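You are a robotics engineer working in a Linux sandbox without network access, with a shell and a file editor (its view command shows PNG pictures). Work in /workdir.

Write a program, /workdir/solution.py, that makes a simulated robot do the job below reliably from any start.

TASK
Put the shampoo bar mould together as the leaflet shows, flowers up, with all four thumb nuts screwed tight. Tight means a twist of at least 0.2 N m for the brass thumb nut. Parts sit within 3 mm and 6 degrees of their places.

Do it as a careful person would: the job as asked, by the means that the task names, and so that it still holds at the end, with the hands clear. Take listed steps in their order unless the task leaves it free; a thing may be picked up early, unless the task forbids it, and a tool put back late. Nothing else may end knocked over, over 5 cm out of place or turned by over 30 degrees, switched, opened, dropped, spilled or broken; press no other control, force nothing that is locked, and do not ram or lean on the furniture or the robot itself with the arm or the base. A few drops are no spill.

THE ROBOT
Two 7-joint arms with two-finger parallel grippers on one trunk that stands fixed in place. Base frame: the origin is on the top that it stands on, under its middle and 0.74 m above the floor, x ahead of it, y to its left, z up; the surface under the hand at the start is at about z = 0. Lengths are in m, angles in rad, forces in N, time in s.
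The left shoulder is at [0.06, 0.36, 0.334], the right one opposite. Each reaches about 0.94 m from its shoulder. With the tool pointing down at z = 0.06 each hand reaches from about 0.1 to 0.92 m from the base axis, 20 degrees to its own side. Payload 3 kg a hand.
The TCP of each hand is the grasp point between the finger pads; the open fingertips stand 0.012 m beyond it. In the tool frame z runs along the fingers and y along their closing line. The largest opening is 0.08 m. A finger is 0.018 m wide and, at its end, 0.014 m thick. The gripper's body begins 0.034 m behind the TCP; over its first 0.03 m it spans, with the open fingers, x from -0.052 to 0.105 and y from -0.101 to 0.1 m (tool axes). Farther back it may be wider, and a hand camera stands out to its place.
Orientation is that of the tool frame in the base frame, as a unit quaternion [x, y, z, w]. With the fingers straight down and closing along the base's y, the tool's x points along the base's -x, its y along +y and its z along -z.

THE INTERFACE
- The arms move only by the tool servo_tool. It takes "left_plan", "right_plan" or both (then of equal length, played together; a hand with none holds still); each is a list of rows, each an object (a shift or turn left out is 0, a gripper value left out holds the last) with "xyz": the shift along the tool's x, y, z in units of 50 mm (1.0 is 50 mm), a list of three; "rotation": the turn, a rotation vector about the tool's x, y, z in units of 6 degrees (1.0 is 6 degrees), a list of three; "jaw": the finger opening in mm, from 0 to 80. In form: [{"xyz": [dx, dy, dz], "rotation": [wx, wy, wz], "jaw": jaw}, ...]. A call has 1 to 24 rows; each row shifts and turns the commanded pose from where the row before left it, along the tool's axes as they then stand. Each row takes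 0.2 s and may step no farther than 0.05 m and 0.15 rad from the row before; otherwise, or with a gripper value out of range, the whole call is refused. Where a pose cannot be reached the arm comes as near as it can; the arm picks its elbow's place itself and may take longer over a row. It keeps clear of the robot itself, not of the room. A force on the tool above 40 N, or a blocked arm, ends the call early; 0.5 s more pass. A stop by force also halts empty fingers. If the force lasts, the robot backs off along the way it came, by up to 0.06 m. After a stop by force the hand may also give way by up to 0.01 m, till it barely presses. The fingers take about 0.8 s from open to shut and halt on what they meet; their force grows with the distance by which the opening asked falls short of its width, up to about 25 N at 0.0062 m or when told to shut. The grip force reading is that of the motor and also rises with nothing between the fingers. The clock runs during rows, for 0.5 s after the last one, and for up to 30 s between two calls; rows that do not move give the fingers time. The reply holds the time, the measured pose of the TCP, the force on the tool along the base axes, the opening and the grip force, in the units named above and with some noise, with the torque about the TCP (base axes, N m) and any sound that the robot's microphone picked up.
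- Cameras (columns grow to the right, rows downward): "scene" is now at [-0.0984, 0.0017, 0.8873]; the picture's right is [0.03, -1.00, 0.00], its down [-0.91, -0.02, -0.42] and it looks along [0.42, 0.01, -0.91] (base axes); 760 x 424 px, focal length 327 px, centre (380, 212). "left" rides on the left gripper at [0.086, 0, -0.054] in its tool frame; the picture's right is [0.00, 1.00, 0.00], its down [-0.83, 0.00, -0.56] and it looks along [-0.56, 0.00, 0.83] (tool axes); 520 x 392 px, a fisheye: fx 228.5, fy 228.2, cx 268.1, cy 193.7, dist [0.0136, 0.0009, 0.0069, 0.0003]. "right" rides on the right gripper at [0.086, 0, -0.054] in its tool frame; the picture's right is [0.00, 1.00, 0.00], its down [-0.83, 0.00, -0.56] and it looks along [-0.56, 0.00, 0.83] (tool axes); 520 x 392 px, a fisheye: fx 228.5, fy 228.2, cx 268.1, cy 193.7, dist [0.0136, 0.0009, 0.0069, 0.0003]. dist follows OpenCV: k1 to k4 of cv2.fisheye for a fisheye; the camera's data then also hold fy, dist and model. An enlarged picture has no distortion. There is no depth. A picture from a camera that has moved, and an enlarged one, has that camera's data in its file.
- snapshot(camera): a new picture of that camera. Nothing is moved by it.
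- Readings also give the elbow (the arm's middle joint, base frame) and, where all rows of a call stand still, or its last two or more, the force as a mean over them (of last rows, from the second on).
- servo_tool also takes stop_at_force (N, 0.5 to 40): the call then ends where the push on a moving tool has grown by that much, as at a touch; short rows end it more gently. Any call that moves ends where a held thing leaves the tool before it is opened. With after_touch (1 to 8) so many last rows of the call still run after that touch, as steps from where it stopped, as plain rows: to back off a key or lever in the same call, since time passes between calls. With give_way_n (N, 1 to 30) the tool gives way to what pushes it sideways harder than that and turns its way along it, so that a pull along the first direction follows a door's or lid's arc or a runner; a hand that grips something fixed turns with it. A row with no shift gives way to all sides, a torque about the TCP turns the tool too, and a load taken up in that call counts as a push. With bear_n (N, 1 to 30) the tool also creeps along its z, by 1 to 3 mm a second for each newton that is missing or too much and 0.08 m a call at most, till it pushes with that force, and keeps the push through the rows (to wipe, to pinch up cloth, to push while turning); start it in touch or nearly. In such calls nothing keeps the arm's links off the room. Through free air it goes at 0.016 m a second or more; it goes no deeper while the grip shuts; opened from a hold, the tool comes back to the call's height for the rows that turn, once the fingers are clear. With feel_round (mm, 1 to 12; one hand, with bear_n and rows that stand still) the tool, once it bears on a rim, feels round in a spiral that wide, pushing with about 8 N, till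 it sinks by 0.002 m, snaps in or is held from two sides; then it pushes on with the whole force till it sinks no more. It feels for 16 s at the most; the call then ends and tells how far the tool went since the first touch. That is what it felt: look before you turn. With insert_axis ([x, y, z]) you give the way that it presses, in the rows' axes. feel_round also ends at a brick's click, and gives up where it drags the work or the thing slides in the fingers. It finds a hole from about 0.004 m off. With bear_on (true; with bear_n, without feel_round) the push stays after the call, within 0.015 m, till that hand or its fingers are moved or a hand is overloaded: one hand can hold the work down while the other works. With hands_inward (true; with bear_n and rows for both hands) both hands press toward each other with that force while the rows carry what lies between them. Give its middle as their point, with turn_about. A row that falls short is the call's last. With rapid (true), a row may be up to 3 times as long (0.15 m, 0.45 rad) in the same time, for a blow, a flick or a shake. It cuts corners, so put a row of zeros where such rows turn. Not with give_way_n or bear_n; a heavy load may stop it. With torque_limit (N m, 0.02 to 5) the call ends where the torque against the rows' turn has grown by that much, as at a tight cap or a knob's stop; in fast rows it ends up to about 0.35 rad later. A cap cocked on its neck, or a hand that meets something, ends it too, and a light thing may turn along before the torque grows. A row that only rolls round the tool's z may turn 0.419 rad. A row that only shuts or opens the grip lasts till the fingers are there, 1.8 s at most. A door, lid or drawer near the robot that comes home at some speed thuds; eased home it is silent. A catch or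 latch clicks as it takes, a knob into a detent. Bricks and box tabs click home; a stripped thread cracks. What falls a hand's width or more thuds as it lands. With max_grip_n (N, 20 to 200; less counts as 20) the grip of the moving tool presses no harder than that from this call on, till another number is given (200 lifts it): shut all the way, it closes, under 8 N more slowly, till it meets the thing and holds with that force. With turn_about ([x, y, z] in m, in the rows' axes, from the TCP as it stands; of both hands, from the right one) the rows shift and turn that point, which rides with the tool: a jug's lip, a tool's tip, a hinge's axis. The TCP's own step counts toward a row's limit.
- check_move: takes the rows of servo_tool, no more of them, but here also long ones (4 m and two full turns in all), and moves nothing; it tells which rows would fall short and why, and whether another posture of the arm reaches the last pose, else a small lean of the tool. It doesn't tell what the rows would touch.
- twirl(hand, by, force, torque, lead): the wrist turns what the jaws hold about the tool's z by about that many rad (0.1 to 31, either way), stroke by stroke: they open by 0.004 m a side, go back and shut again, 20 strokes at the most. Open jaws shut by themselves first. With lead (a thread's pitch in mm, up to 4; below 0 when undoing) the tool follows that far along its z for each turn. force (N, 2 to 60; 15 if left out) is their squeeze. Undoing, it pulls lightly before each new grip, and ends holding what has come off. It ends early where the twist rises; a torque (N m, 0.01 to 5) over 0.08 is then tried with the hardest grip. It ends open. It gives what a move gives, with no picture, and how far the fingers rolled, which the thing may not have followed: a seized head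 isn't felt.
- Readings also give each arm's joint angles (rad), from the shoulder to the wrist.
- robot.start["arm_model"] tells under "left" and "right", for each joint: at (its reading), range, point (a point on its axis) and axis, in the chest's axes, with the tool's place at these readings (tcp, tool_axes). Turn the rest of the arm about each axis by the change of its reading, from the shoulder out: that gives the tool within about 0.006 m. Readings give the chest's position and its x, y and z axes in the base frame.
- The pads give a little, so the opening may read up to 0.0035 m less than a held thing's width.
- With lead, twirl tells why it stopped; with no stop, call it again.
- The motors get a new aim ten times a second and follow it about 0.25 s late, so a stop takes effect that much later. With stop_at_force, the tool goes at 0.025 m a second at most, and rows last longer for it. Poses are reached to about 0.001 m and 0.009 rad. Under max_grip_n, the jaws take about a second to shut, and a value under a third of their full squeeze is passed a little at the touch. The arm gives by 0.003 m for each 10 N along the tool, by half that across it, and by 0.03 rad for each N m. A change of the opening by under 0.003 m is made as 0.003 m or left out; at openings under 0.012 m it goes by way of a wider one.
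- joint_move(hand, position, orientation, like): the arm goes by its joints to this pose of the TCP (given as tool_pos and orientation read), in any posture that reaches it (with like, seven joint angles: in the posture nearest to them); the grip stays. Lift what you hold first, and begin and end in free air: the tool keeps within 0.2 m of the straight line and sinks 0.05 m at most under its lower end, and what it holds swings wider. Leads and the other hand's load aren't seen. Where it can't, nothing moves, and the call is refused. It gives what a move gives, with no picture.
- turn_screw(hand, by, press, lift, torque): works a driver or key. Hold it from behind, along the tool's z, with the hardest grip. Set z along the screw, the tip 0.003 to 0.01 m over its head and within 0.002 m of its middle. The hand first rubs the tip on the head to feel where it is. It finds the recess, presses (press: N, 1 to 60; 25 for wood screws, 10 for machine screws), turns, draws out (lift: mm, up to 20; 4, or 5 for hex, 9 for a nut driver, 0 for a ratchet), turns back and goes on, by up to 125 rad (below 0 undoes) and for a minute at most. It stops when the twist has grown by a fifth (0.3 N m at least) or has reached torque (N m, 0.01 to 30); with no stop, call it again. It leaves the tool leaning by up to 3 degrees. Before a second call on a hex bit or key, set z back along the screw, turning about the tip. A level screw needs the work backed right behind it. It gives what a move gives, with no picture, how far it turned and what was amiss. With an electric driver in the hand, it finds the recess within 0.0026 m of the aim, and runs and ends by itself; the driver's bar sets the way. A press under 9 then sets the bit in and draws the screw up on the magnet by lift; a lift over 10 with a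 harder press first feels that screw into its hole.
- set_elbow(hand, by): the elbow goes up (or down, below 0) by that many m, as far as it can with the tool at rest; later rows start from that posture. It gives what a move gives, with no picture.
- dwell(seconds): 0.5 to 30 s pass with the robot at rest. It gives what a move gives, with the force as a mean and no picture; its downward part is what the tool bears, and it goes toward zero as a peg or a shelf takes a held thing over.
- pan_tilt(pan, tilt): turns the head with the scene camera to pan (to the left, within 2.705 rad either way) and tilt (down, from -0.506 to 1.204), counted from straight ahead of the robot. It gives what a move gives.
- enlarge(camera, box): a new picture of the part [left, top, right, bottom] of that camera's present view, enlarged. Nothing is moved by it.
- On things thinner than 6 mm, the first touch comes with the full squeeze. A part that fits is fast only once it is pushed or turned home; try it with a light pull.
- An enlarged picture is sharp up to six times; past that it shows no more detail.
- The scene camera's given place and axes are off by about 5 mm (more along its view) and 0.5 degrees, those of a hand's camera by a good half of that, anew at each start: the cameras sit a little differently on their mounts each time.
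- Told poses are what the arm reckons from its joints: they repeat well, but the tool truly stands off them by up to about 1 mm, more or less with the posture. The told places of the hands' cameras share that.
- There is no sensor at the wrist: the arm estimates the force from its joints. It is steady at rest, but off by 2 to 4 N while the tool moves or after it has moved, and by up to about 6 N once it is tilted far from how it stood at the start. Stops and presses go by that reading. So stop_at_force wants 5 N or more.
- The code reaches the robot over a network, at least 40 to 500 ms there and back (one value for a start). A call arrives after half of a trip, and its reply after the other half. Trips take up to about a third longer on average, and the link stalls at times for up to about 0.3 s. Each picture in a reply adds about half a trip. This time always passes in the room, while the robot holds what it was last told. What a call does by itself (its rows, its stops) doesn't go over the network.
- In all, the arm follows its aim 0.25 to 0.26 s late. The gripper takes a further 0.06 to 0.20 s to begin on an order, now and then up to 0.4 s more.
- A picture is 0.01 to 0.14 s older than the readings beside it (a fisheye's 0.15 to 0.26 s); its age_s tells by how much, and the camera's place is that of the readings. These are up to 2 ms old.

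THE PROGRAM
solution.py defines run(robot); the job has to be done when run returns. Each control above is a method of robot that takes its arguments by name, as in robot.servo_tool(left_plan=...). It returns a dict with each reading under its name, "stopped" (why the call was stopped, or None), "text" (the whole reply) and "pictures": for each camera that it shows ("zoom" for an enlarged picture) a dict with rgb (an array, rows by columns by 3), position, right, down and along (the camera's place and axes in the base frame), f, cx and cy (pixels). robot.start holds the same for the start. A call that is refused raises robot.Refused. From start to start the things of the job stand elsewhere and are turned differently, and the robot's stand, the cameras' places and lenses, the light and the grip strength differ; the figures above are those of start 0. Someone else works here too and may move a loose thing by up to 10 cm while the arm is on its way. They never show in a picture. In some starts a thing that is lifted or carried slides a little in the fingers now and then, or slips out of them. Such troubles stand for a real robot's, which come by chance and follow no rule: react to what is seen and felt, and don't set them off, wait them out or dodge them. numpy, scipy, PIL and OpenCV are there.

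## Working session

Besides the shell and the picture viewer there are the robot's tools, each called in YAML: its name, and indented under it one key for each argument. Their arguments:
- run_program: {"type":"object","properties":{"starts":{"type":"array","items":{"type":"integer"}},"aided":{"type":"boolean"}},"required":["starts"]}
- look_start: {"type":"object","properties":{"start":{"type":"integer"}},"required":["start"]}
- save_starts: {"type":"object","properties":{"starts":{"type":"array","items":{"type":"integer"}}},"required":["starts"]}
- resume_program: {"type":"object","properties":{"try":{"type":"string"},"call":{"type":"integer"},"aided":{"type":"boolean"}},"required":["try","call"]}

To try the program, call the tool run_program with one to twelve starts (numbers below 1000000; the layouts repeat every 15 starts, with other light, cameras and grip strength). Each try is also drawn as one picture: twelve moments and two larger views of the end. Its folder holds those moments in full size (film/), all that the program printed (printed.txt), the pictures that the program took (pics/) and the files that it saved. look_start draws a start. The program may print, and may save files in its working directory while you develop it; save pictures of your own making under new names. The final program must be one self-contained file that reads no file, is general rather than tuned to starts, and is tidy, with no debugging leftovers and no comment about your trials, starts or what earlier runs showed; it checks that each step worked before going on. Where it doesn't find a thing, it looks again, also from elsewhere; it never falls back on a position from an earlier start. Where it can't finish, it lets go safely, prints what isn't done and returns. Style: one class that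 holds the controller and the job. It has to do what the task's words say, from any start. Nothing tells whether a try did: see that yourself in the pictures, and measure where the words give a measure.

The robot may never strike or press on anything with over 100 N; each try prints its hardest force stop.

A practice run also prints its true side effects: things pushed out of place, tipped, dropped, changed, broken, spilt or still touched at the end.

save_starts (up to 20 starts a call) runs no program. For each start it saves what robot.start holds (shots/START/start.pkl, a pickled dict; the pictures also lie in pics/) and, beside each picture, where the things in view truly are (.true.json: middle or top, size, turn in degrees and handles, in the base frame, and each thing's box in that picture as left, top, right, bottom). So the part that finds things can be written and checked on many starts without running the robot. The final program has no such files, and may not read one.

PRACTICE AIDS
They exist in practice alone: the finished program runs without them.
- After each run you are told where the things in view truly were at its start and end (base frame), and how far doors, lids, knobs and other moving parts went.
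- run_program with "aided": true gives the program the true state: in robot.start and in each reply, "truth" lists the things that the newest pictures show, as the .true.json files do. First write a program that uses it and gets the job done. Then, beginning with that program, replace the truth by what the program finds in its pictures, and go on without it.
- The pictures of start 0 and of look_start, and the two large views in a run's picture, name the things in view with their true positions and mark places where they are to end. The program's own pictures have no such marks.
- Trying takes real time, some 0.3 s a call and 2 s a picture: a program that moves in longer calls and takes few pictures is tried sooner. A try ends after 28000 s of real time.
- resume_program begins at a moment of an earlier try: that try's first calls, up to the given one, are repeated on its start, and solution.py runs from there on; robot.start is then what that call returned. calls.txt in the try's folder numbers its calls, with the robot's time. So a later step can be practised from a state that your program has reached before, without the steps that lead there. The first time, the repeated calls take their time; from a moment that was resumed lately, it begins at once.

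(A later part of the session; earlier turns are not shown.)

View /workdir/tmp/m.png

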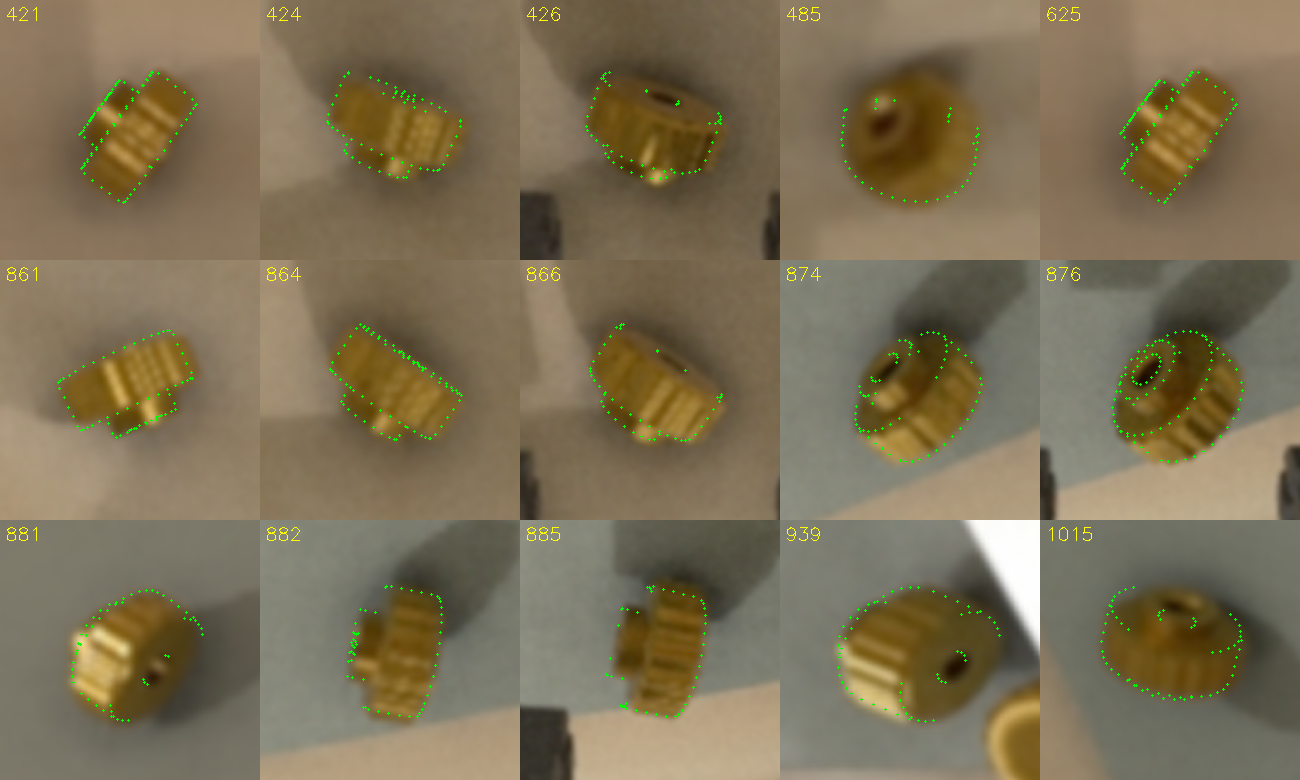

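```bash
cd /workdir; wc -l src/*.py; cat build.sh; ls runs | tail -20
```

```text
   136 src/a_geometry.py
   214 src/b_shapes.py
   218 src/c_edges.py
   228 src/d_search.py
   162 src/e_arm.py
   964 src/m_job.py
   132 src/y_log.py
  2054 total
#!/bin/bash
# build.sh log|final|extra.py [state.pkl]
cd /workdir
case $1 in
 log) cat src/[a-x]_*.py src/y_log.py > solution.py;;
 final) cat src/[a-x]_*.py > solution.py;;
 *) cat src/[a-x]_*.py src/y_log.py $1 > solution.py
    [ -n "$2" ] && python -c "
import base64,zlib,sys
print('BLOB = %r' % base64.b64encode(zlib.compress(open('$2','rb').read())).decode())" >> solution.py;;
esac
python -c "import ast;ast.parse(open('solution.py').read())" && wc -l solution.py
022_start160
022_start161
022_start162
022_start163
022_start164
023_start150
024_start150
025_start161
026_start165
026_start166
026_start167
026_start168
026_start169
026_start170
026_start171
026_start172
026_start173
026_start175
026_start177
026_start178
```

```bash
cd /workdir; cat src/b_shapes.py
```

```text
# ---------------------------------------------------------------- the kit, in mm
# A part's frame lies in the middle of its underside, x along its length and z up.
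# An edge sample is a row of point, direction, the normals of its two faces, the ways across
# these faces, and the radius of a round side whose outline it stands for.

SPACING = 2.0
MAT = 8.2
BOARD = 19.5
ROD_TOP = 90.0
RODS = [(x, y) for x in (-100.1, 100.1) for y in (-76.2, 76.2)]
FLOWERS = (-54.0, 0.0, 54.0)
PINS = [(x, y) for x in (-54.0, 54.0) for y in (-27.0, 27.0)]


def samples(points, along, normals, ways, radius=0.0):
    columns = [np.asarray(points) * MM, along, *normals, *(np.asarray(way) * MM for way in ways)]
    rows = np.hstack([np.broadcast_to(column, (len(points), 3)) for column in columns])
    return np.hstack([rows, np.full((len(rows), 1), radius * MM)])


def line(start, end, normals, ways, radius=0.0):
    start, end = np.array(start, float), np.array(end, float)
    length = np.linalg.norm(end - start)
    count = int(length / SPACING) if length > 2.5 else 0
    points = start + np.outer((np.arange(count) + 0.5) / max(count, 1), end - start)
    return samples(points, unit(end - start), normals, ways, radius)


def rim(centre, radius, side, width, depth, face=1):
    """The rim of a disc (side 1) or a hole (side -1) on the top (face 1) or underside (face -1)."""
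    angles = np.linspace(0, 2 * np.pi, max(16, int(2 * np.pi * radius / SPACING)), endpoint=False)
    out = np.stack([np.cos(angles), np.sin(angles), 0 * angles], 1)
    return samples(np.array(centre) + radius * out, np.cross(UP, out), (face * UP, side * out),
                   (-side * width * out, -face * depth * UP))


def post(x, y, radius, low, high):
    none = (np.zeros(3), np.zeros(3))
    return np.vstack([line((x, y, low), (x, y, high), none, none, side * radius)
                      for side in (-1, 1)])


def prism(outline, thickness):
    """The edges of a board whose face has this outline of (x, z), running anticlockwise."""
    outline = np.insert(np.array(outline, float), 1, 0.0, axis=1)
    ahead, behind = np.roll(outline, -1, 0) - outline, np.roll(outline, 1, 0) - outline
    outward = unit(np.cross([0, 1, 0], ahead))
    half = np.array([0, thickness / 2, 0])
    edges = []
    for index, corner in enumerate(outline):
        for side in (-1, 1):
            edges.append(line(corner + side * half, corner + ahead[index] + side * half,
                              (side * unit(half), outward[index]),
                              (-min(12, np.ptp(outline[:, 2])) * outward[index], -2 * side * half)))
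        telling = thickness < 6 and abs(corner[0]) == outline[:, 0].max()
        edges += [line(corner - half, corner + half, (outward[index], outward[index - 1]),
                       (ahead[index], behind[index]))] * (4 if telling else 1)
    return np.vstack(edges)


def shape(size, edges, limits):
    size = np.array(size) * MM
    return Record(size=size, middle=size * UP / 2, edges=np.vstack(edges), boxes=blocks(limits))


def panel(length, thickness, height, upper=(), lower=(), ears=(0, 0), bevel=1.5):
    """A wall or divider with notches (middle, width, depth) and ears (length, height)."""
    def notched(notches, level, way):
        points = []
        for middle, width, depth in sorted(notches, reverse=way < 0):
            first, last = middle - way * width / 2, middle + way * width / 2
            points += [(first - way * bevel, level), (first, level + way * bevel),
                       (first, level + way * depth), (last, level + way * depth),
                       (last, level + way * bevel), (last + way * bevel, level)]
        return points

    end, body, shoulder = length / 2, length / 2 - ears[0], height - ears[1]
    side = [(body, 0), (body, shoulder), (end, shoulder)] if ears[0] else [(end, 0)]
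    outline = (notched(lower, 0, 1) + side + [(end, height)] + notched(upper, height, -1)
               + [(-end, height)] + [(-x, z) for x, z in side[::-1]])
    cuts = sorted({-end, -body, body, end} | {middle + way * width / 2 for way in (-1, 1)
                                              for middle, width, _ in (*upper, *lower)})
    limits = []
    for first, last in zip(cuts, cuts[1:]):
        cut = [sum(depth for middle, width, depth in notches
                   if abs(first + last - 2 * middle) < width) for notches in (lower, upper)]
        low = shoulder if abs(first + last) > 2 * body else cut[0]
        limits.append((first, last, -thickness / 2, thickness / 2, low, height - cut[1]))
    return shape((length, thickness, height), [prism(outline, thickness)], limits)


def slab(length, width, height):
    outline = [(-length / 2, 0), (length / 2, 0), (length / 2, height), (-length / 2, height)]
    return prism(outline, width), (-length / 2, length / 2, -width / 2, width / 2, 0, height)


def drilled(length, width, height, hole_at, radius):
    edges, limits = slab(length, width, height)
    holes = [rim((x, 0, z), radius, -1, 6, 50, face) for x in (-hole_at, hole_at)
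             for z, face in ((0, -1), (height, 1))]
    return shape((length, width, height), [edges] + holes, [limits])


def mould_base():
    edges, limits = slab(236, 190, BOARD)
    rods = [post(x, y, 3, BOARD + 6, ROD_TOP - 3) for x, y in RODS]
    posts = [(x - 2, x + 2, y - 2, y + 2, BOARD, top)
             for places, top in ((RODS, ROD_TOP), (PINS, BOARD + 10)) for x, y in places]
    return shape((236, 190, BOARD), [edges] + rods, [limits] + posts)


def thumb_nut(head, collar=()):
    """A nut seen from above, whose head ends at this height."""
    rims = [rim((0, 0, head), 11.25, 1, 8, 50), rim((0, 0, 14), 3.3, -1, 8, 50), *collar]
    return shape((26, 26, 14), rims, [(-10.5, 10.5, -4, 4, 0, head), (-4, 4, -10.5, 10.5, 0, head),
                                      (-8, 8, -8, 8, 0, head), (-4.5, 4.5, -4.5, 4.5, 0, 14)])


def whole_nut():
    """A nut as it looks from any side."""
    ends = [rim((0, 0, z), radius, side, 3, 50, face) for z, radius, side, face in
            ((14, 11.7, 1, 1), (14, 3.3, -1, 1), (4, 11.7, 1, -1), (0, 6.5, 1, -1), (0, 3.3, -1, -1))]
    head = [(-x, x, -y, y, 4, 14) for x, y in ((12, 2), (10.3, 5), (8.2, 8.2), (5, 10.3), (2, 12))]
    return shape((24, 24, 14), ends + [post(0, 0, 12, 4, 14), post(0, 0, 6.5, 0, 4)],
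                 head + [(-4.5, 4.5, -4.5, 4.5, 0, 4)])


def rolled(form, roll, pitch=0):
    """A shape turned over by some degrees, with the pose that its upright frame has in the new one."""
    turn = frame(roll=roll * DEG, pitch=pitch * DEG)
    size = np.abs(apply(turn, form.size))
    upright = shifted(turn, size * UP / 2 - apply(turn, form.middle))
    vectors = form.edges[:, :18].reshape(-1, 6, 3) @ turn[:3, :3].T
    vectors[:, 0] += upright[:3, 3]
    return Record(size=size, middle=size * UP / 2, boxes=placed(form.boxes, upright), upright=upright,
                  edges=np.column_stack([vectors.reshape(-1, 18), form.edges[:, 18]]))


SHAPES = {
    "base": mould_base(),
    "flower plate": drilled(156, 48, 9.6, 54, 3.5),
    "short wall": panel(152, 12, 51, upper=[(-58.2, 13.2, 23.3), (0, 5, 16), (58.2, 13.2, 23.3)]),
    "long wall": panel(220, 12, 46.3, upper=[(-27, 5, 15.6), (27, 5, 15.6)],
                       lower=[(-85.15, 13.2, 23.3), (85.15, 13.2, 23.3)]),
    "long divider": panel(182, 4, 45.8, upper=[(-27, 5, 18.5), (27, 5, 18.5)], ears=(12.7, 15.1)),
    "short divider": panel(128, 4, 35, lower=[(0, 5, 17.5)], ears=(12.8, 14.4)),
    "clamp bar": drilled(176, 20, 12, 76.2, 3.75),
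    "thumb nut": thumb_nut(14),
    "leaflet": panel(423.5, 1, 300),
    "mat": panel(320, 800, MAT),
}
ON_THEIR_SIDES = {"fallen " + kind: rolled(SHAPES[kind], 90)
                  for kind in ("short wall", "long wall", "long divider", "short divider", "clamp bar")}
ON_ITS_RIM = "rolling thumb nut"
ON_THEIR_SIDES[ON_ITS_RIM] = rolled(whole_nut(), 0, 90)
UPSIDE_DOWN = {"fallen flower plate": rolled(SHAPES["flower plate"], 180),
               "fallen thumb nut": changed(thumb_nut(10.5, [rim((0, 0, 14), 6.5, 1, 3, 50)]),
                                           upright=rolled(SHAPES["thumb nut"], 180).upright)}
SHAPES.update(ON_THEIR_SIDES | UPSIDE_DOWN)


def proper(kind):
    return kind.removeprefix("fallen ").removeprefix("rolling ")


def fallen(kind):
    return kind != proper(kind)


def double_of(kind):
    """The kind that, turned end for end, looks like this one from afar; None if there is none."""
    if "fallen " + kind in UPSIDE_DOWN:
        return "fallen " + kind
    return proper(kind) if kind in UPSIDE_DOWN else kind if fallen(kind) else None


def boxes_of(part):
    return placed(SHAPES[part.kind].boxes, part.pose)


def holder_boxes(divider):
    """The low holders that a divider stands in at first."""
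    places = np.array([-0.275, 0.275]) * SHAPES[divider.kind].size[0] / MM
    return placed(blocks([(x - 8, x + 8, -9, 9, 0, 10) for x in places]), divider.pose)


def on_mat(pose):
    """The pose laid level on the mat."""
    return frame([*pose[:2, 3], MAT * MM], heading(pose))


def grounded(form, pose):
    """The pose raised or lowered until the shape's lowest corner is at height 0."""
    return shifted(pose, -corners(placed(form.boxes, pose))[..., 2].min() * UP)


def make_seat(kind, x, y, level, yaw, entry, drop, proud=2.0):
    """A part's place on the base, with three heights over it: where the part first meets its
    guides, from where it may be left to slide down them, and where it may come to rest."""
    return Record(kind=kind, pose=frame(np.array([x, y, BOARD + level]) * MM, yaw * DEG),
                  entry=entry * MM, drop=drop * MM, proud=proud * MM)


SEATS = [
    *(make_seat("flower plate", 0, y, 0, 0, 10, 6.5, 3) for y in (-27, 27)),
    *(make_seat("short wall", x, 0, -5, 90, 15, 1.5) for x in (-85.15, 85.15)),
    *(make_seat("long wall", 0, y, 0, 0, 46, 6) for y in (-58.2, 58.2)),
    make_seat("long divider", 0, 0, 0, 0, 46, 4),
    *(make_seat("short divider", x, 0, 10.7, 90, 35.5, 5.5) for x in (-27, 27)),
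    *(make_seat("clamp bar", x, 0, 46.8, 90, 24, 10) for x in (-100.1, 100.1)),
    *(make_seat("thumb nut", x, y, 59.0, 0, 11.5, 5.8, 7) for x, y in RODS),
]
```

```bash
cd /workdir; sed -n 1,480p src/m_job.py
```

```text
# ---------------------------------------------------------------- the controller and the job

TRAVEL_HEIGHT = 0.21
MIDDLE = np.array([0.33, 0, 0.3])
LOOKOUTS = [
    Record(at=(0.27, 0, 0.25), yaw=-180, xs=[(20, 400)], ys=[(-300, 30), (-30, 300)]),
    Record(at=(0.42, 0.37, 0.365), yaw=-100, xs=[(0, 330), (290, 600)], ys=[(-100, 280), (240, 560)]),
]
MEETING = (0.42, 0, 0.32)
BACKED_OFF = frame([0, 0, -0.12])
PLAY = 7 * MM
HOVER = 0.06
NEAR = 0.025
TIPPED = 8 * DEG
DITHERS = [np.array([0.8 * along * MM, 0.5 * across * MM, 0, 1.5 * across * DEG, 0, 0])
           for along, across in ((0, 0), (0.6, 0.5), (-0.6, -0.5), (-1, 1), (1, -1), (0, 0.25), (0, -0.25),
                                 (-0.6, 0.75), (0.6, -0.75))]
THREAD_PITCH = 1 * MM
ROLL_STEP = 0.415
NUT_OPENING = 34 * MM
SLACK = 0.8 * MM
TIGHT = 0.24
ATTEMPTS = 8


def in_hand(kind, hand, grip, lay):
    """A part in the fingers, with its pose in the tool frame and the pose that it lay in before."""
    return Record(kind=kind, hand=hand, pose=inverse(grip), gripped=inverse(grip), lay=lay, troubles=0)


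class MouldAssembler:
    """Moves the arms, keeps track of the parts and does the leaflet's steps in their order.

    A step that goes wrong raises RuntimeError; the hand then withdraws, the bench is surveyed
    anew and the step is planned again from what is seen.
    """

    def __init__(self, robot):
        self.robot, self.reading = robot, robot.start
        self.arms = {hand: make_arm(robot.start, hand) for hand in HANDS}
        self.body = {other(hand): joined([HEAD_POST, keep_out(arm), parked_boxes(arm, 0.022)])
                     for hand, arm in self.arms.items()}
        self.head_error = np.eye(4)
        self.working = None
        self.held = None
        self.room = None
        self.base = None
        self.holders = joined([])
        self.loose = []
        self.fitted = 0
        self.refused = []
        self.mistaken = []
        self.stalls = self.twisted = 0

    # ------------------------------------------------------------ moving

    def call(self, control, **arguments):
        try:
            reply = getattr(self.robot, control)(**arguments)
        except self.robot.Refused as refusal:
            self.reading = self.robot.dwell(seconds=0.5)
            for hand in HANDS:
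                self.arms[hand].aim = self.tool(hand)
            raise RuntimeError(f"{control} was refused: {refusal}") from refusal
        if "left_tool_pos" in reply:
            self.reading = reply
        return reply

    def tool(self, hand):
        turn = Rotation.from_quat(self.reading[hand + "_orientation"]).as_matrix()
        return pose_of(turn.T, self.reading[hand + "_tool_pos"])

    def opening(self, hand):
        return self.reading[hand + "_grip_width"]

    def angles(self, hand):
        return np.array(self.reading[hand + "_joint angles"])

    def servo(self, hand, rows, **options):
        """Play some rows. Tells whether nothing stopped them and none fell short."""
        reply = self.call("servo_tool", **{hand + "_plan": rows}, **options)
        return not reply["stopped"] and "out of reach" not in reply["text"]

    def slide(self, hand, target, step=0.04, rest=0, jaw=None, **options):
        """Move in a straight line, then stand for some rows. Tells whether the hand got there.

        The rows count from the pose last commanded, so that the servo's errors don't add up.
        """
        arm = self.arms[hand]
        start, move = arm.aim, inverse(arm.aim) @ target
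        shift, turn = move[:3, 3], Rotation.from_matrix(move[:3, :3]).as_rotvec()
        count = min(int(max(np.linalg.norm(shift) / step, np.linalg.norm(turn) / 0.12)) + 1, 24 - rest)
        rows = [{"xyz": (Rotation.from_rotvec(-turn * index / count).apply(shift)
                         / count / 0.05).tolist(), "rotation": (turn / count / (6 * DEG)).tolist()}
                for index in range(count)] + still_rows(rest)
        if jaw is not None:
            rows[0].update(jaw_row(jaw))
        free = self.servo(hand, rows, **options)
        if not free:
            done = (inverse(start) @ self.tool(hand))[:3, 3] @ shift / (shift @ shift + 1e-6)
            target = nudged(start, done * np.r_[shift, turn], start[:3, :3], start[:3, 3])
        arrived = apart(self.tool(hand), target, 0.08) < 6 * MM
        arm.aim = target if arrived else self.tool(hand)
        return arrived and free

    def reach(self, hand, target, **options):
        """Slide to a pose that has to be reached."""
        if not self.slide(hand, target, **options):
            self.refused.append((hand, target))
            raise RuntimeError("the hand was held up on its way")

    def overhead(self, hand, tool):
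        """A pose at travelling height over this one, moved clear of the robot if need be, or None."""
        arm, fixtures = self.arms[hand], self.room.fixtures if self.room else joined([])
        rise = max(TRAVEL_HEIGHT - tool[2, 3], 0) * UP
        ways = unit(np.array([tool[:3, 3] - arm.points[1], MIDDLE - tool[:3, 3], -tool[:3, 2]]) * [1, 1, 0])
        for aside in [0 * UP] + [length * way for length in (0.03, 0.06, 0.1, 0.14) for way in ways]:
            pose = shifted(tool, rise + aside)
            angles = posture(arm, pose)
            if angles is not None and min(
                    gap(joined([placed(PALM, pose), limbs(arm, angles)]), self.body[hand]),
                    gap(placed(PALM, pose), arm.pedestal), gap(upper_bend(arm, angles), fixtures)) > 5 * MM:
                return pose
        return None

    def set_joints(self, hand, angles):
        arm = self.arms[hand]
        pose = forward(arm, angles)[0]
        reply = self.call("joint_move", hand=hand, position=pose[:3, 3].tolist(),
                          orientation=Rotation.from_matrix(pose[:3, :3]).as_quat().tolist(),
                          like=angles.tolist())
        arm.aim = self.tool(hand) if reply["stopped"] else pose
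        if reply["stopped"]:
            raise RuntimeError("the arm was held up on its way")

    def swing(self, hand, end):
        """Go by the joints through free air, by way of the bench's middle where that is clearer."""
        arm, obstacles = self.arms[hand], self.obstacles(hand)
        load = joined([PALM, fingers(self.opening(hand)), self.held_boxes(hand, np.eye(4))])
        start, middle = self.angles(hand), posture(arm, frame(MIDDLE, -arm.side * 50 * DEG) @ DOWNWARD)
        middle[6] = (start[6] + end[6]) / 2

        def room(route):
            return min(gap(placed(load, forward(arm, angles)[0]), obstacles)
                       for first, last in zip([start] + route, route)
                       for angles in np.linspace(first, last, 10)[1:-1])

        for angles in max([[end], [middle, end]], key=room):
            self.set_joints(hand, angles)

    def rise(self, hand):
        aim = self.arms[hand].aim
        if aim[2, 3] < TRAVEL_HEIGHT - 0.02:
            above = self.overhead(hand, aim)
            self.reach(hand, shifted(aim, HOVER * UP) if above is None else above, step=0.045)

    def park(self, hand):
        arm = self.arms[hand]
        rest = forward(arm, REST)[0]
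        if apart(self.tool(hand), rest, 0.05) > 0.02:
            self.rise(hand)
            try:
                self.swing(hand, REST)
            except RuntimeError:
                self.slide(hand, shifted(arm.aim, 0.1 * unit((rest - arm.aim)[:3, 3])))
                self.swing(hand, REST)

    def travel(self, hand, target):
        """Bring the hand over the target at travelling height, with the other arm out of the way."""
        above = self.overhead(hand, target)
        if above is None:
            raise RuntimeError("a pose is out of reach")
        self.park(other(hand))
        self.working = hand
        self.rise(hand)
        try:
            self.swing(hand, posture(self.arms[hand], above))
        except RuntimeError:
            self.refused.append((hand, target))
            raise

    # ------------------------------------------------------------ what is where

    def mould(self):
        """The base and what is fitted to it, as (shape, pose on the base)."""
        return [(SHAPES["base"], np.eye(4))] + [(SHAPES[seat.kind], seat.pose)
                                                for seat in SEATS[:self.fitted]]

    def mould_boxes(self):
        if self.base is None:
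            return joined([])
        return joined(placed(form.boxes, self.base @ at) for form, at in self.mould())

    def loose_boxes(self, without=None):
        return joined(boxes_of(part) for part in self.loose if part is not without)

    def things(self, without=None):
        return joined([self.mould_boxes(), self.loose_boxes(without)])

    def supports(self, kind, without=None):
        """What a part may lie on. The holders count once the dividers have left them."""
        vacant = fallen(kind) or not any("divider" in seat.kind for seat in SEATS[self.fitted:])
        return joined([self.room.bench, self.things(without)] + ([self.holders] if vacant else []))

    def carries(self, hand):
        return self.held is not None and self.held.hand == hand

    def held_boxes(self, hand, tool):
        return placed(boxes_of(self.held), tool) if self.carries(hand) else joined([])

    def obstacles(self, hand, without=None):
        """What stands in this hand's way once the other arm is parked; the bench is left out."""
        return joined([self.body[hand], self.holders, self.things(without)]
                      + ([self.room.fixtures] if self.room else []))

    def missing(self, kind):
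        """How many parts of a kind are still needed and not known of."""
        known = self.loose + ([self.held] if self.held else [])
        return (sum(seat.kind == proper(kind) for seat in SEATS[self.fitted:])
                - sum(proper(part.kind) == proper(kind) for part in known))

    def proud(self, seat, pose):
        """How high a part at this pose stands over its seat, at its higher end."""
        ends = np.outer([-0.5, 0.5], SHAPES[seat.kind].size * [1, 0, 0])
        return apply(inverse(self.base @ seat.pose) @ pose, ends)[:, 2].max()

    # ------------------------------------------------------------ looking

    def enlarge(self, camera, lens, boxes):
        pixels = project(lens, corners(boxes).reshape(-1, 3))
        low = np.clip(pixels.min(0), 0, lens.size - 40)
        high = np.clip(pixels.max(0), low + 40, lens.size)
        box = [int(value) for value in (*low, *high)]
        return make_view(self.call("enlarge", camera=camera, box=box)["pictures"]["zoom"])

    def look(self, hand, at=None):
        """A view from a hand's camera, enlarged round some boxes if they are given."""
        arm = self.arms[hand]
        if at is None:
            view = make_view(self.call("snapshot", camera=hand)["pictures"][hand])
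        else:
            view = self.enlarge(hand, changed(arm.lens, pose=self.tool(hand) @ arm.camera), at)
        view.tool = self.tool(hand)
        view.tool[:3, :3] = view.pose[:3, :3] @ arm.camera[:3, :3].T
        view.pose = view.tool @ arm.camera @ arm.mount
        view.screens = placed(joined([fingers(self.opening(hand)), PALM[:2]]), view.tool, MM)
        return view

    def head_sight(self):
        """The whole bench as the head sees it, with the arms out of the way."""
        for hand in sorted(HANDS, key=lambda hand: hand != self.working):
            self.park(hand)
        lens = make_lens(self.call("snapshot", camera="scene")["pictures"]["scene"])
        views = [self.enlarge("scene", lens, blocks([(*x, *y, 0, 0)]))
                 for x in ((-20, 330), (290, 640)) for y in ((-560, 70), (30, 660))]
        return make_sight([changed(view, pose=inverse(self.head_error) @ view.pose) for view in views])

    def hand_sight(self, hand, lookout):
        """A stretch of the bench as a hand sees it. Lookouts are mirrored for the right hand."""
        side = self.arms[hand].side
        self.travel(hand, frame(lookout.at * np.array([1, side, 1]), side * lookout.yaw * DEG) @ DOWNWARD)
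        self.servo(hand, [jaw_row(WIDE_OPEN)])
        return make_sight([self.look(hand, blocks([(*x, *side * np.array(y), 0, 0)]))
                           for x in lookout.xs for y in lookout.ys])

    def find_base(self, sight):
        """Look for the base where it was last seen, then anywhere, turned as little as may be."""
        def near(pose):
            return fit(sight.views, self.mould(), on_mat(pose), spread(5, 0.4, 0.2, 2))

        known = self.base is not None
        found = known and near(self.base)
        if not found or sureness(found) < 0.6:
            before = heading(self.base) if known else 0
            fits = [near(frame(pose[:3, 3], before + wrap(heading(pose) - before, np.pi)))
                    for pose in likely_places(sight, "base", FLOORS[0], 4, joined([]))]
            found = max(fits, key=sureness, default=None)
        if not found or sureness(found) < 0.5:
            raise RuntimeError("the base isn't seen")
        self.base = found.pose

    def admit(self, part):
        """Count a part among the loose ones if one is missing and nothing else is in its place."""
        overlap = min(SHAPES[part.kind].size[1] / 2 - 4 * MM, 5 * MM)
        wanted = (self.missing(part.kind) > 0 and gap(boxes_of(part), self.things()) > -overlap
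                  and not any(kind == part.kind and apart(pose, part.pose, 0.02) < 6 * MM
                              for kind, pose in self.mistaken))
        if wanted:
            self.loose.append(part)
        return wanted

    def look_alikes(self, kind, floor):
        """The known things that a search for a kind of part at this height could take for one."""
        alike = [boxes_of(part) for part in self.loose if PAINT[part.kind] == PAINT[kind]]
        alike += [placed(SHAPES[seat.kind].boxes, self.base @ seat.pose) for seat in SEATS[:self.fitted]
                  if PAINT[seat.kind] == PAINT[kind]]
        if floor == FLOORS[0] and PAINT[kind] != "brass":
            alike.append(self.mould_boxes())
        if PAINT[kind] == "pale":
            alike += [self.room.leaflet] + [placed(parked_boxes(arm, 0), np.eye(4), 0.015)
                                            for arm in self.arms.values()]
        return joined(alike)

    def find_part(self, sight, kind, floor):
        """Look for one more part of a kind at about this height. Tells whether one was found."""
        form, supports = SHAPES[kind], self.supports(kind)
        for place in likely_places(sight, kind, floor, 12, self.look_alikes(kind, floor)):
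            starts = [pose for turn in ((0, np.pi) if fallen(kind) else (0,))
                      for pose in resting_poses(form, place @ frame(yaw=turn), supports)
                      if floor == FLOORS[0] or raised(pose)]
            found = starts and fit_resting(sight.views, form, starts, 5, [self.things()])
            if (found and sureness(found) > 0.58 and paint_share(sight, kind, found.pose) > 0.5
                    and self.admit(Record(kind=kind, pose=found.pose))):
                return True
        return False

    def find_parts(self, sight, kinds):
        """Search the bench for the missing parts, and then the tops of the things on it."""
        for floor, kind in itertools.product(FLOORS, kinds):
            for _ in range(self.missing(kind)):
                if not self.find_part(sight, kind, floor):
                    break

    def survey(self, sight, tipped_kinds=()):
        """Find the base and the loose parts anew; the hands look for what the head doesn't see."""
        self.find_base(sight)
        remembered = [part for part in self.loose if not raised(part.pose)]
        self.loose = [part for part in self.loose if raised(part.pose)]
        self.find_parts(sight, KINDS)
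        for part in remembered:
            self.admit(part)
        self.find_parts(sight, tipped_kinds)
        for lookout, hand in itertools.product(LOOKOUTS, HANDS[::-1]):
            if any(self.missing(kind) for kind in KINDS) and not self.carries(hand):
                self.find_parts(self.hand_sight(hand, lookout), [*KINDS, *tipped_kinds])

    def calibrate(self, hand):
        """Learn how the hand's camera sits on its mount from views of the base at several turns."""
        arm, views = self.arms[hand], []
        arm.mount = np.eye(4)
        offset = (self.base[:3, 3] - arm.points[1]) * [1, 1, 0]
        place = arm.points[1] * [1, 1, 0] + unit(offset) * max(np.linalg.norm(offset), 0.34)
        for turn in (-130, -40, 50):
            yaw = np.arctan2(offset[1], offset[0]) + arm.side * turn * DEG
            self.travel(hand, frame(place + TRAVEL_HEIGHT * UP, yaw) @ DOWNWARD)
            views.append(self.look(hand, placed(SHAPES["base"].boxes, self.base, 0.025)))
        rough = fit(views, self.mould(), self.base, spread(10, 0.5, 0.2, 2))
        found = fit_mount(views, self.mould(), on_mat(rough.pose))
        if found.agreement < 0.7 or found.support < 0.5:
            raise RuntimeError("the base isn't seen as it should be")
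        arm.mount, self.base = found.mount, found.pose

    def measure_base(self, hand, view, doubt):
        """Correct the base's pose. It may have been turned, and may tip over the mat's edge."""
        def near(start, *doubts):
            return fit([view], self.mould(), start, spread(*doubts),
                       [self.loose_boxes(), self.held_boxes(hand, view.tool)], rough=doubts[0] > 1)

        found = near(on_mat(self.base), doubt, 0.5, 0.1, doubt / 4)
        if found.support < 0.65:
            found = first_good([found, near(self.base, 2, 0.5, 0.5, 1), near(self.base, 8, 0.5, 0.5, 6)], 0.04)
        if found.support < 0.5:
            raise RuntimeError("the base isn't where it was")
        self.base = found.pose

    def measure_loose(self, view, part, across, steady=False):
        """Correct the pose of a part that lies about. Tells whether it was seen there."""
        form, screens = SHAPES[part.kind], [self.things(part), self.holders]
        starts = [part.pose] + resting_poses(form, part.pose, self.supports(part.kind, part))
        found = fit_resting([view], form, distinct(form, starts), across, screens, steady)
        seen = sureness(found) > (0.3 if "nut" in part.kind else 0.45)
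        if seen:
            part.pose = found.pose
        return seen

    def lies_otherwise(self, view, part):
        """Tells whether a close view shows a part's double in its place, and if so notes that."""
        double = double_of(part.kind)
        if not double or tilt_of(part.pose) > TIPPED:
            return False
        own, rival = (fit_resting([view], SHAPES[kind], [pose], 4, [self.things(part), self.holders])
                      for kind, pose in ((part.kind, part.pose), (double, part.pose @ frame(yaw=np.pi))))
        if rival.support < 0.6 or likeness(view, double, rival) < likeness(view, part.kind, own) + 0.03:
            return False
        part.kind, part.pose = double, rival.pose
        return True

    def measure_held(self, view):
        """Find how the part sits in the fingers: as gripped, unless it slid. Tells if it was seen."""
        held, width = self.held, SHAPES[self.held.kind].size[1]
        form = changed(SHAPES[held.kind], middle=apply(inverse(held.gripped), FINGERTIP / 2 * UP))
        along = 1 * MM if width < 6 * MM else 2.5 * MM
        fits = [fit([view], [(form, np.eye(4))], view.tool @ held.gripped,
                    np.array([along, 0.4 * MM, give * MM, 0.4 * DEG, give * DEG, 0.4 * DEG]),
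                    [self.mould_boxes()], view.tool[:3, :3])
                for give in (0.5 if width < 15 * MM else 1.5, 4, 8)]
        found = first_good(fits, 0.08)
        if found.support < 0.4:
            return False
        held.pose = inverse(view.tool) @ found.pose
        if found is not fits[0]:
            held.gripped = held.pose
        return True

    def measure_seated(self, hand, seat, doubt):
        """The pose of the part in a seat, which its guides hold in place but for its height."""
        view = self.look(hand)
        self.measure_base(hand, view, doubt)
        others = joined(placed(form.boxes, self.base @ at) for form, at in self.mould()
                        if at is not seat.pose)
        start = self.base @ shifted(seat.pose, seat.proud / 2.5 * UP)
        found = fit([view], [(SHAPES[seat.kind], np.eye(4))], start, spread(0.4, 3, 1, 0.3), [others])
        if found.support < 0.4:
            raise RuntimeError(f"the {seat.kind} isn't seen in its place")
        return found.pose

    # ------------------------------------------------------------ planning

    def hand_room(self, tool, opening, obstacles):
        """The least distance between the hand and the obstacles; below 0 if it meets the bench."""
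        boxes = joined([placed(fingers(opening), tool), placed(PALM, tool, 1.5 * MM)])
        return gap(boxes, obstacles, 0.008) if gap(boxes, self.room.bench, 0.002) > 0.5 * MM else -1.0

    def was_refused(self, hand, tool):
        return any(hand == tried and np.abs(tool - pose)[:3, :3].max() < 0.15
                   and np.abs(tool - pose)[:2, 3].max() < 0.012 + 0.06 * np.abs(tool[:2, 2]).max()
                   for tried, pose in self.refused)

    def approach(self, hand, tool, way, kind, obstacles):
        """How the hand can come to a pose and leave it along a way, and at what cost, or None."""
        arm, width = self.arms[hand], SHAPES[kind].size[1]
        openings = [max(width + 2 * play * MM, 12 * MM) for play in (2.5, 4.5, 7)]
        near = joined([obstacles, arm.pedestal])
        if self.hand_room(tool, openings[0], near) < 0.7 * MM:
            return None
        hover = shifted(tool, HOVER * way)
        postures = [posture(arm, tool)]
        above = None if postures[0] is None else self.overhead(hand, hover)
        if above is None:
            return None
        postures += [posture(arm, hover), posture(arm, above)]
        if postures[1] is None:
            return None
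        room, opening = max((min(self.hand_room(tool, opening, near), (opening - width) / 2), opening)
                            for opening in openings)
        elbow_room = min(gap(joined([limbs(arm, angles), placed(PALM[-2:], pose)]), obstacles, 0.04)
                         for angles, pose in zip(postures, (tool, hover, above)))
        if min(elbow_room, self.hand_room(shifted(tool, 0.02 * way), opening, near),
               self.hand_room(hover, opening + 8 * MM, near),
               self.hand_room(above, opening, near)) < 0.7 * MM:
            return None
        _, _, swivel, bend, twist, _, _ = postures[0]
        strain = abs(swivel) + abs(twist) + 2 * max(bend - 2.85, 1.1 - bend, 0)
        return Record(tool=tool, way=way, opening=opening, hover=hover,
                      cost=0.6 * (7 - room / MM) + 0.12 * (40 - elbow_room / MM) + strain)

    def pick_up(self, hand, part, grip, obstacles):
        pinch = apply(part.pose, grip.pose[:3, 3])
        gripping = part.pose @ grip.pose
        tool = nudged(gripping, np.r_[0, 0, 0, grip.roll, 0, 0], gripping[:3, :3], pinch)
        return self.approach(hand, tool, UP if raised(part.pose) else -tool[:3, 2], part.kind, obstacles)

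    def set_down(self, hand, kind, goal, hold, obstacles, drop=0.0):
        """The approach that brings a part to the goal, given the tool's pose in the part."""
        around = joined([obstacles, self.room.bench])
        for height in np.arange(0, drop + 0.1 * MM, 0.5 * MM):
            tool = shifted(goal @ hold, height * UP)
            if gap(placed(fingers(SHAPES[kind].size[1] + 5 * MM), tool), around, 2 * MM) > MM:
                found = self.approach(hand, tool, UP, kind, obstacles)
                return found and changed(found, height=height, cost=found.cost + height / MM / 3)
        return None

    def picks(self, part, ways, obstacles):
        """The hands and grips that can take the part, the plainest grip first."""
        if part is self.held:
            yield Record(hand=part.hand, part=part, grip=Record(pose=inverse(part.pose), cost=0), cost=0)
            return
        for grip, hand in itertools.product(ways, HANDS):
            pick = self.pick_up(hand, part, grip, obstacles[hand])
            if pick and not self.was_refused(hand, pick.tool):
```

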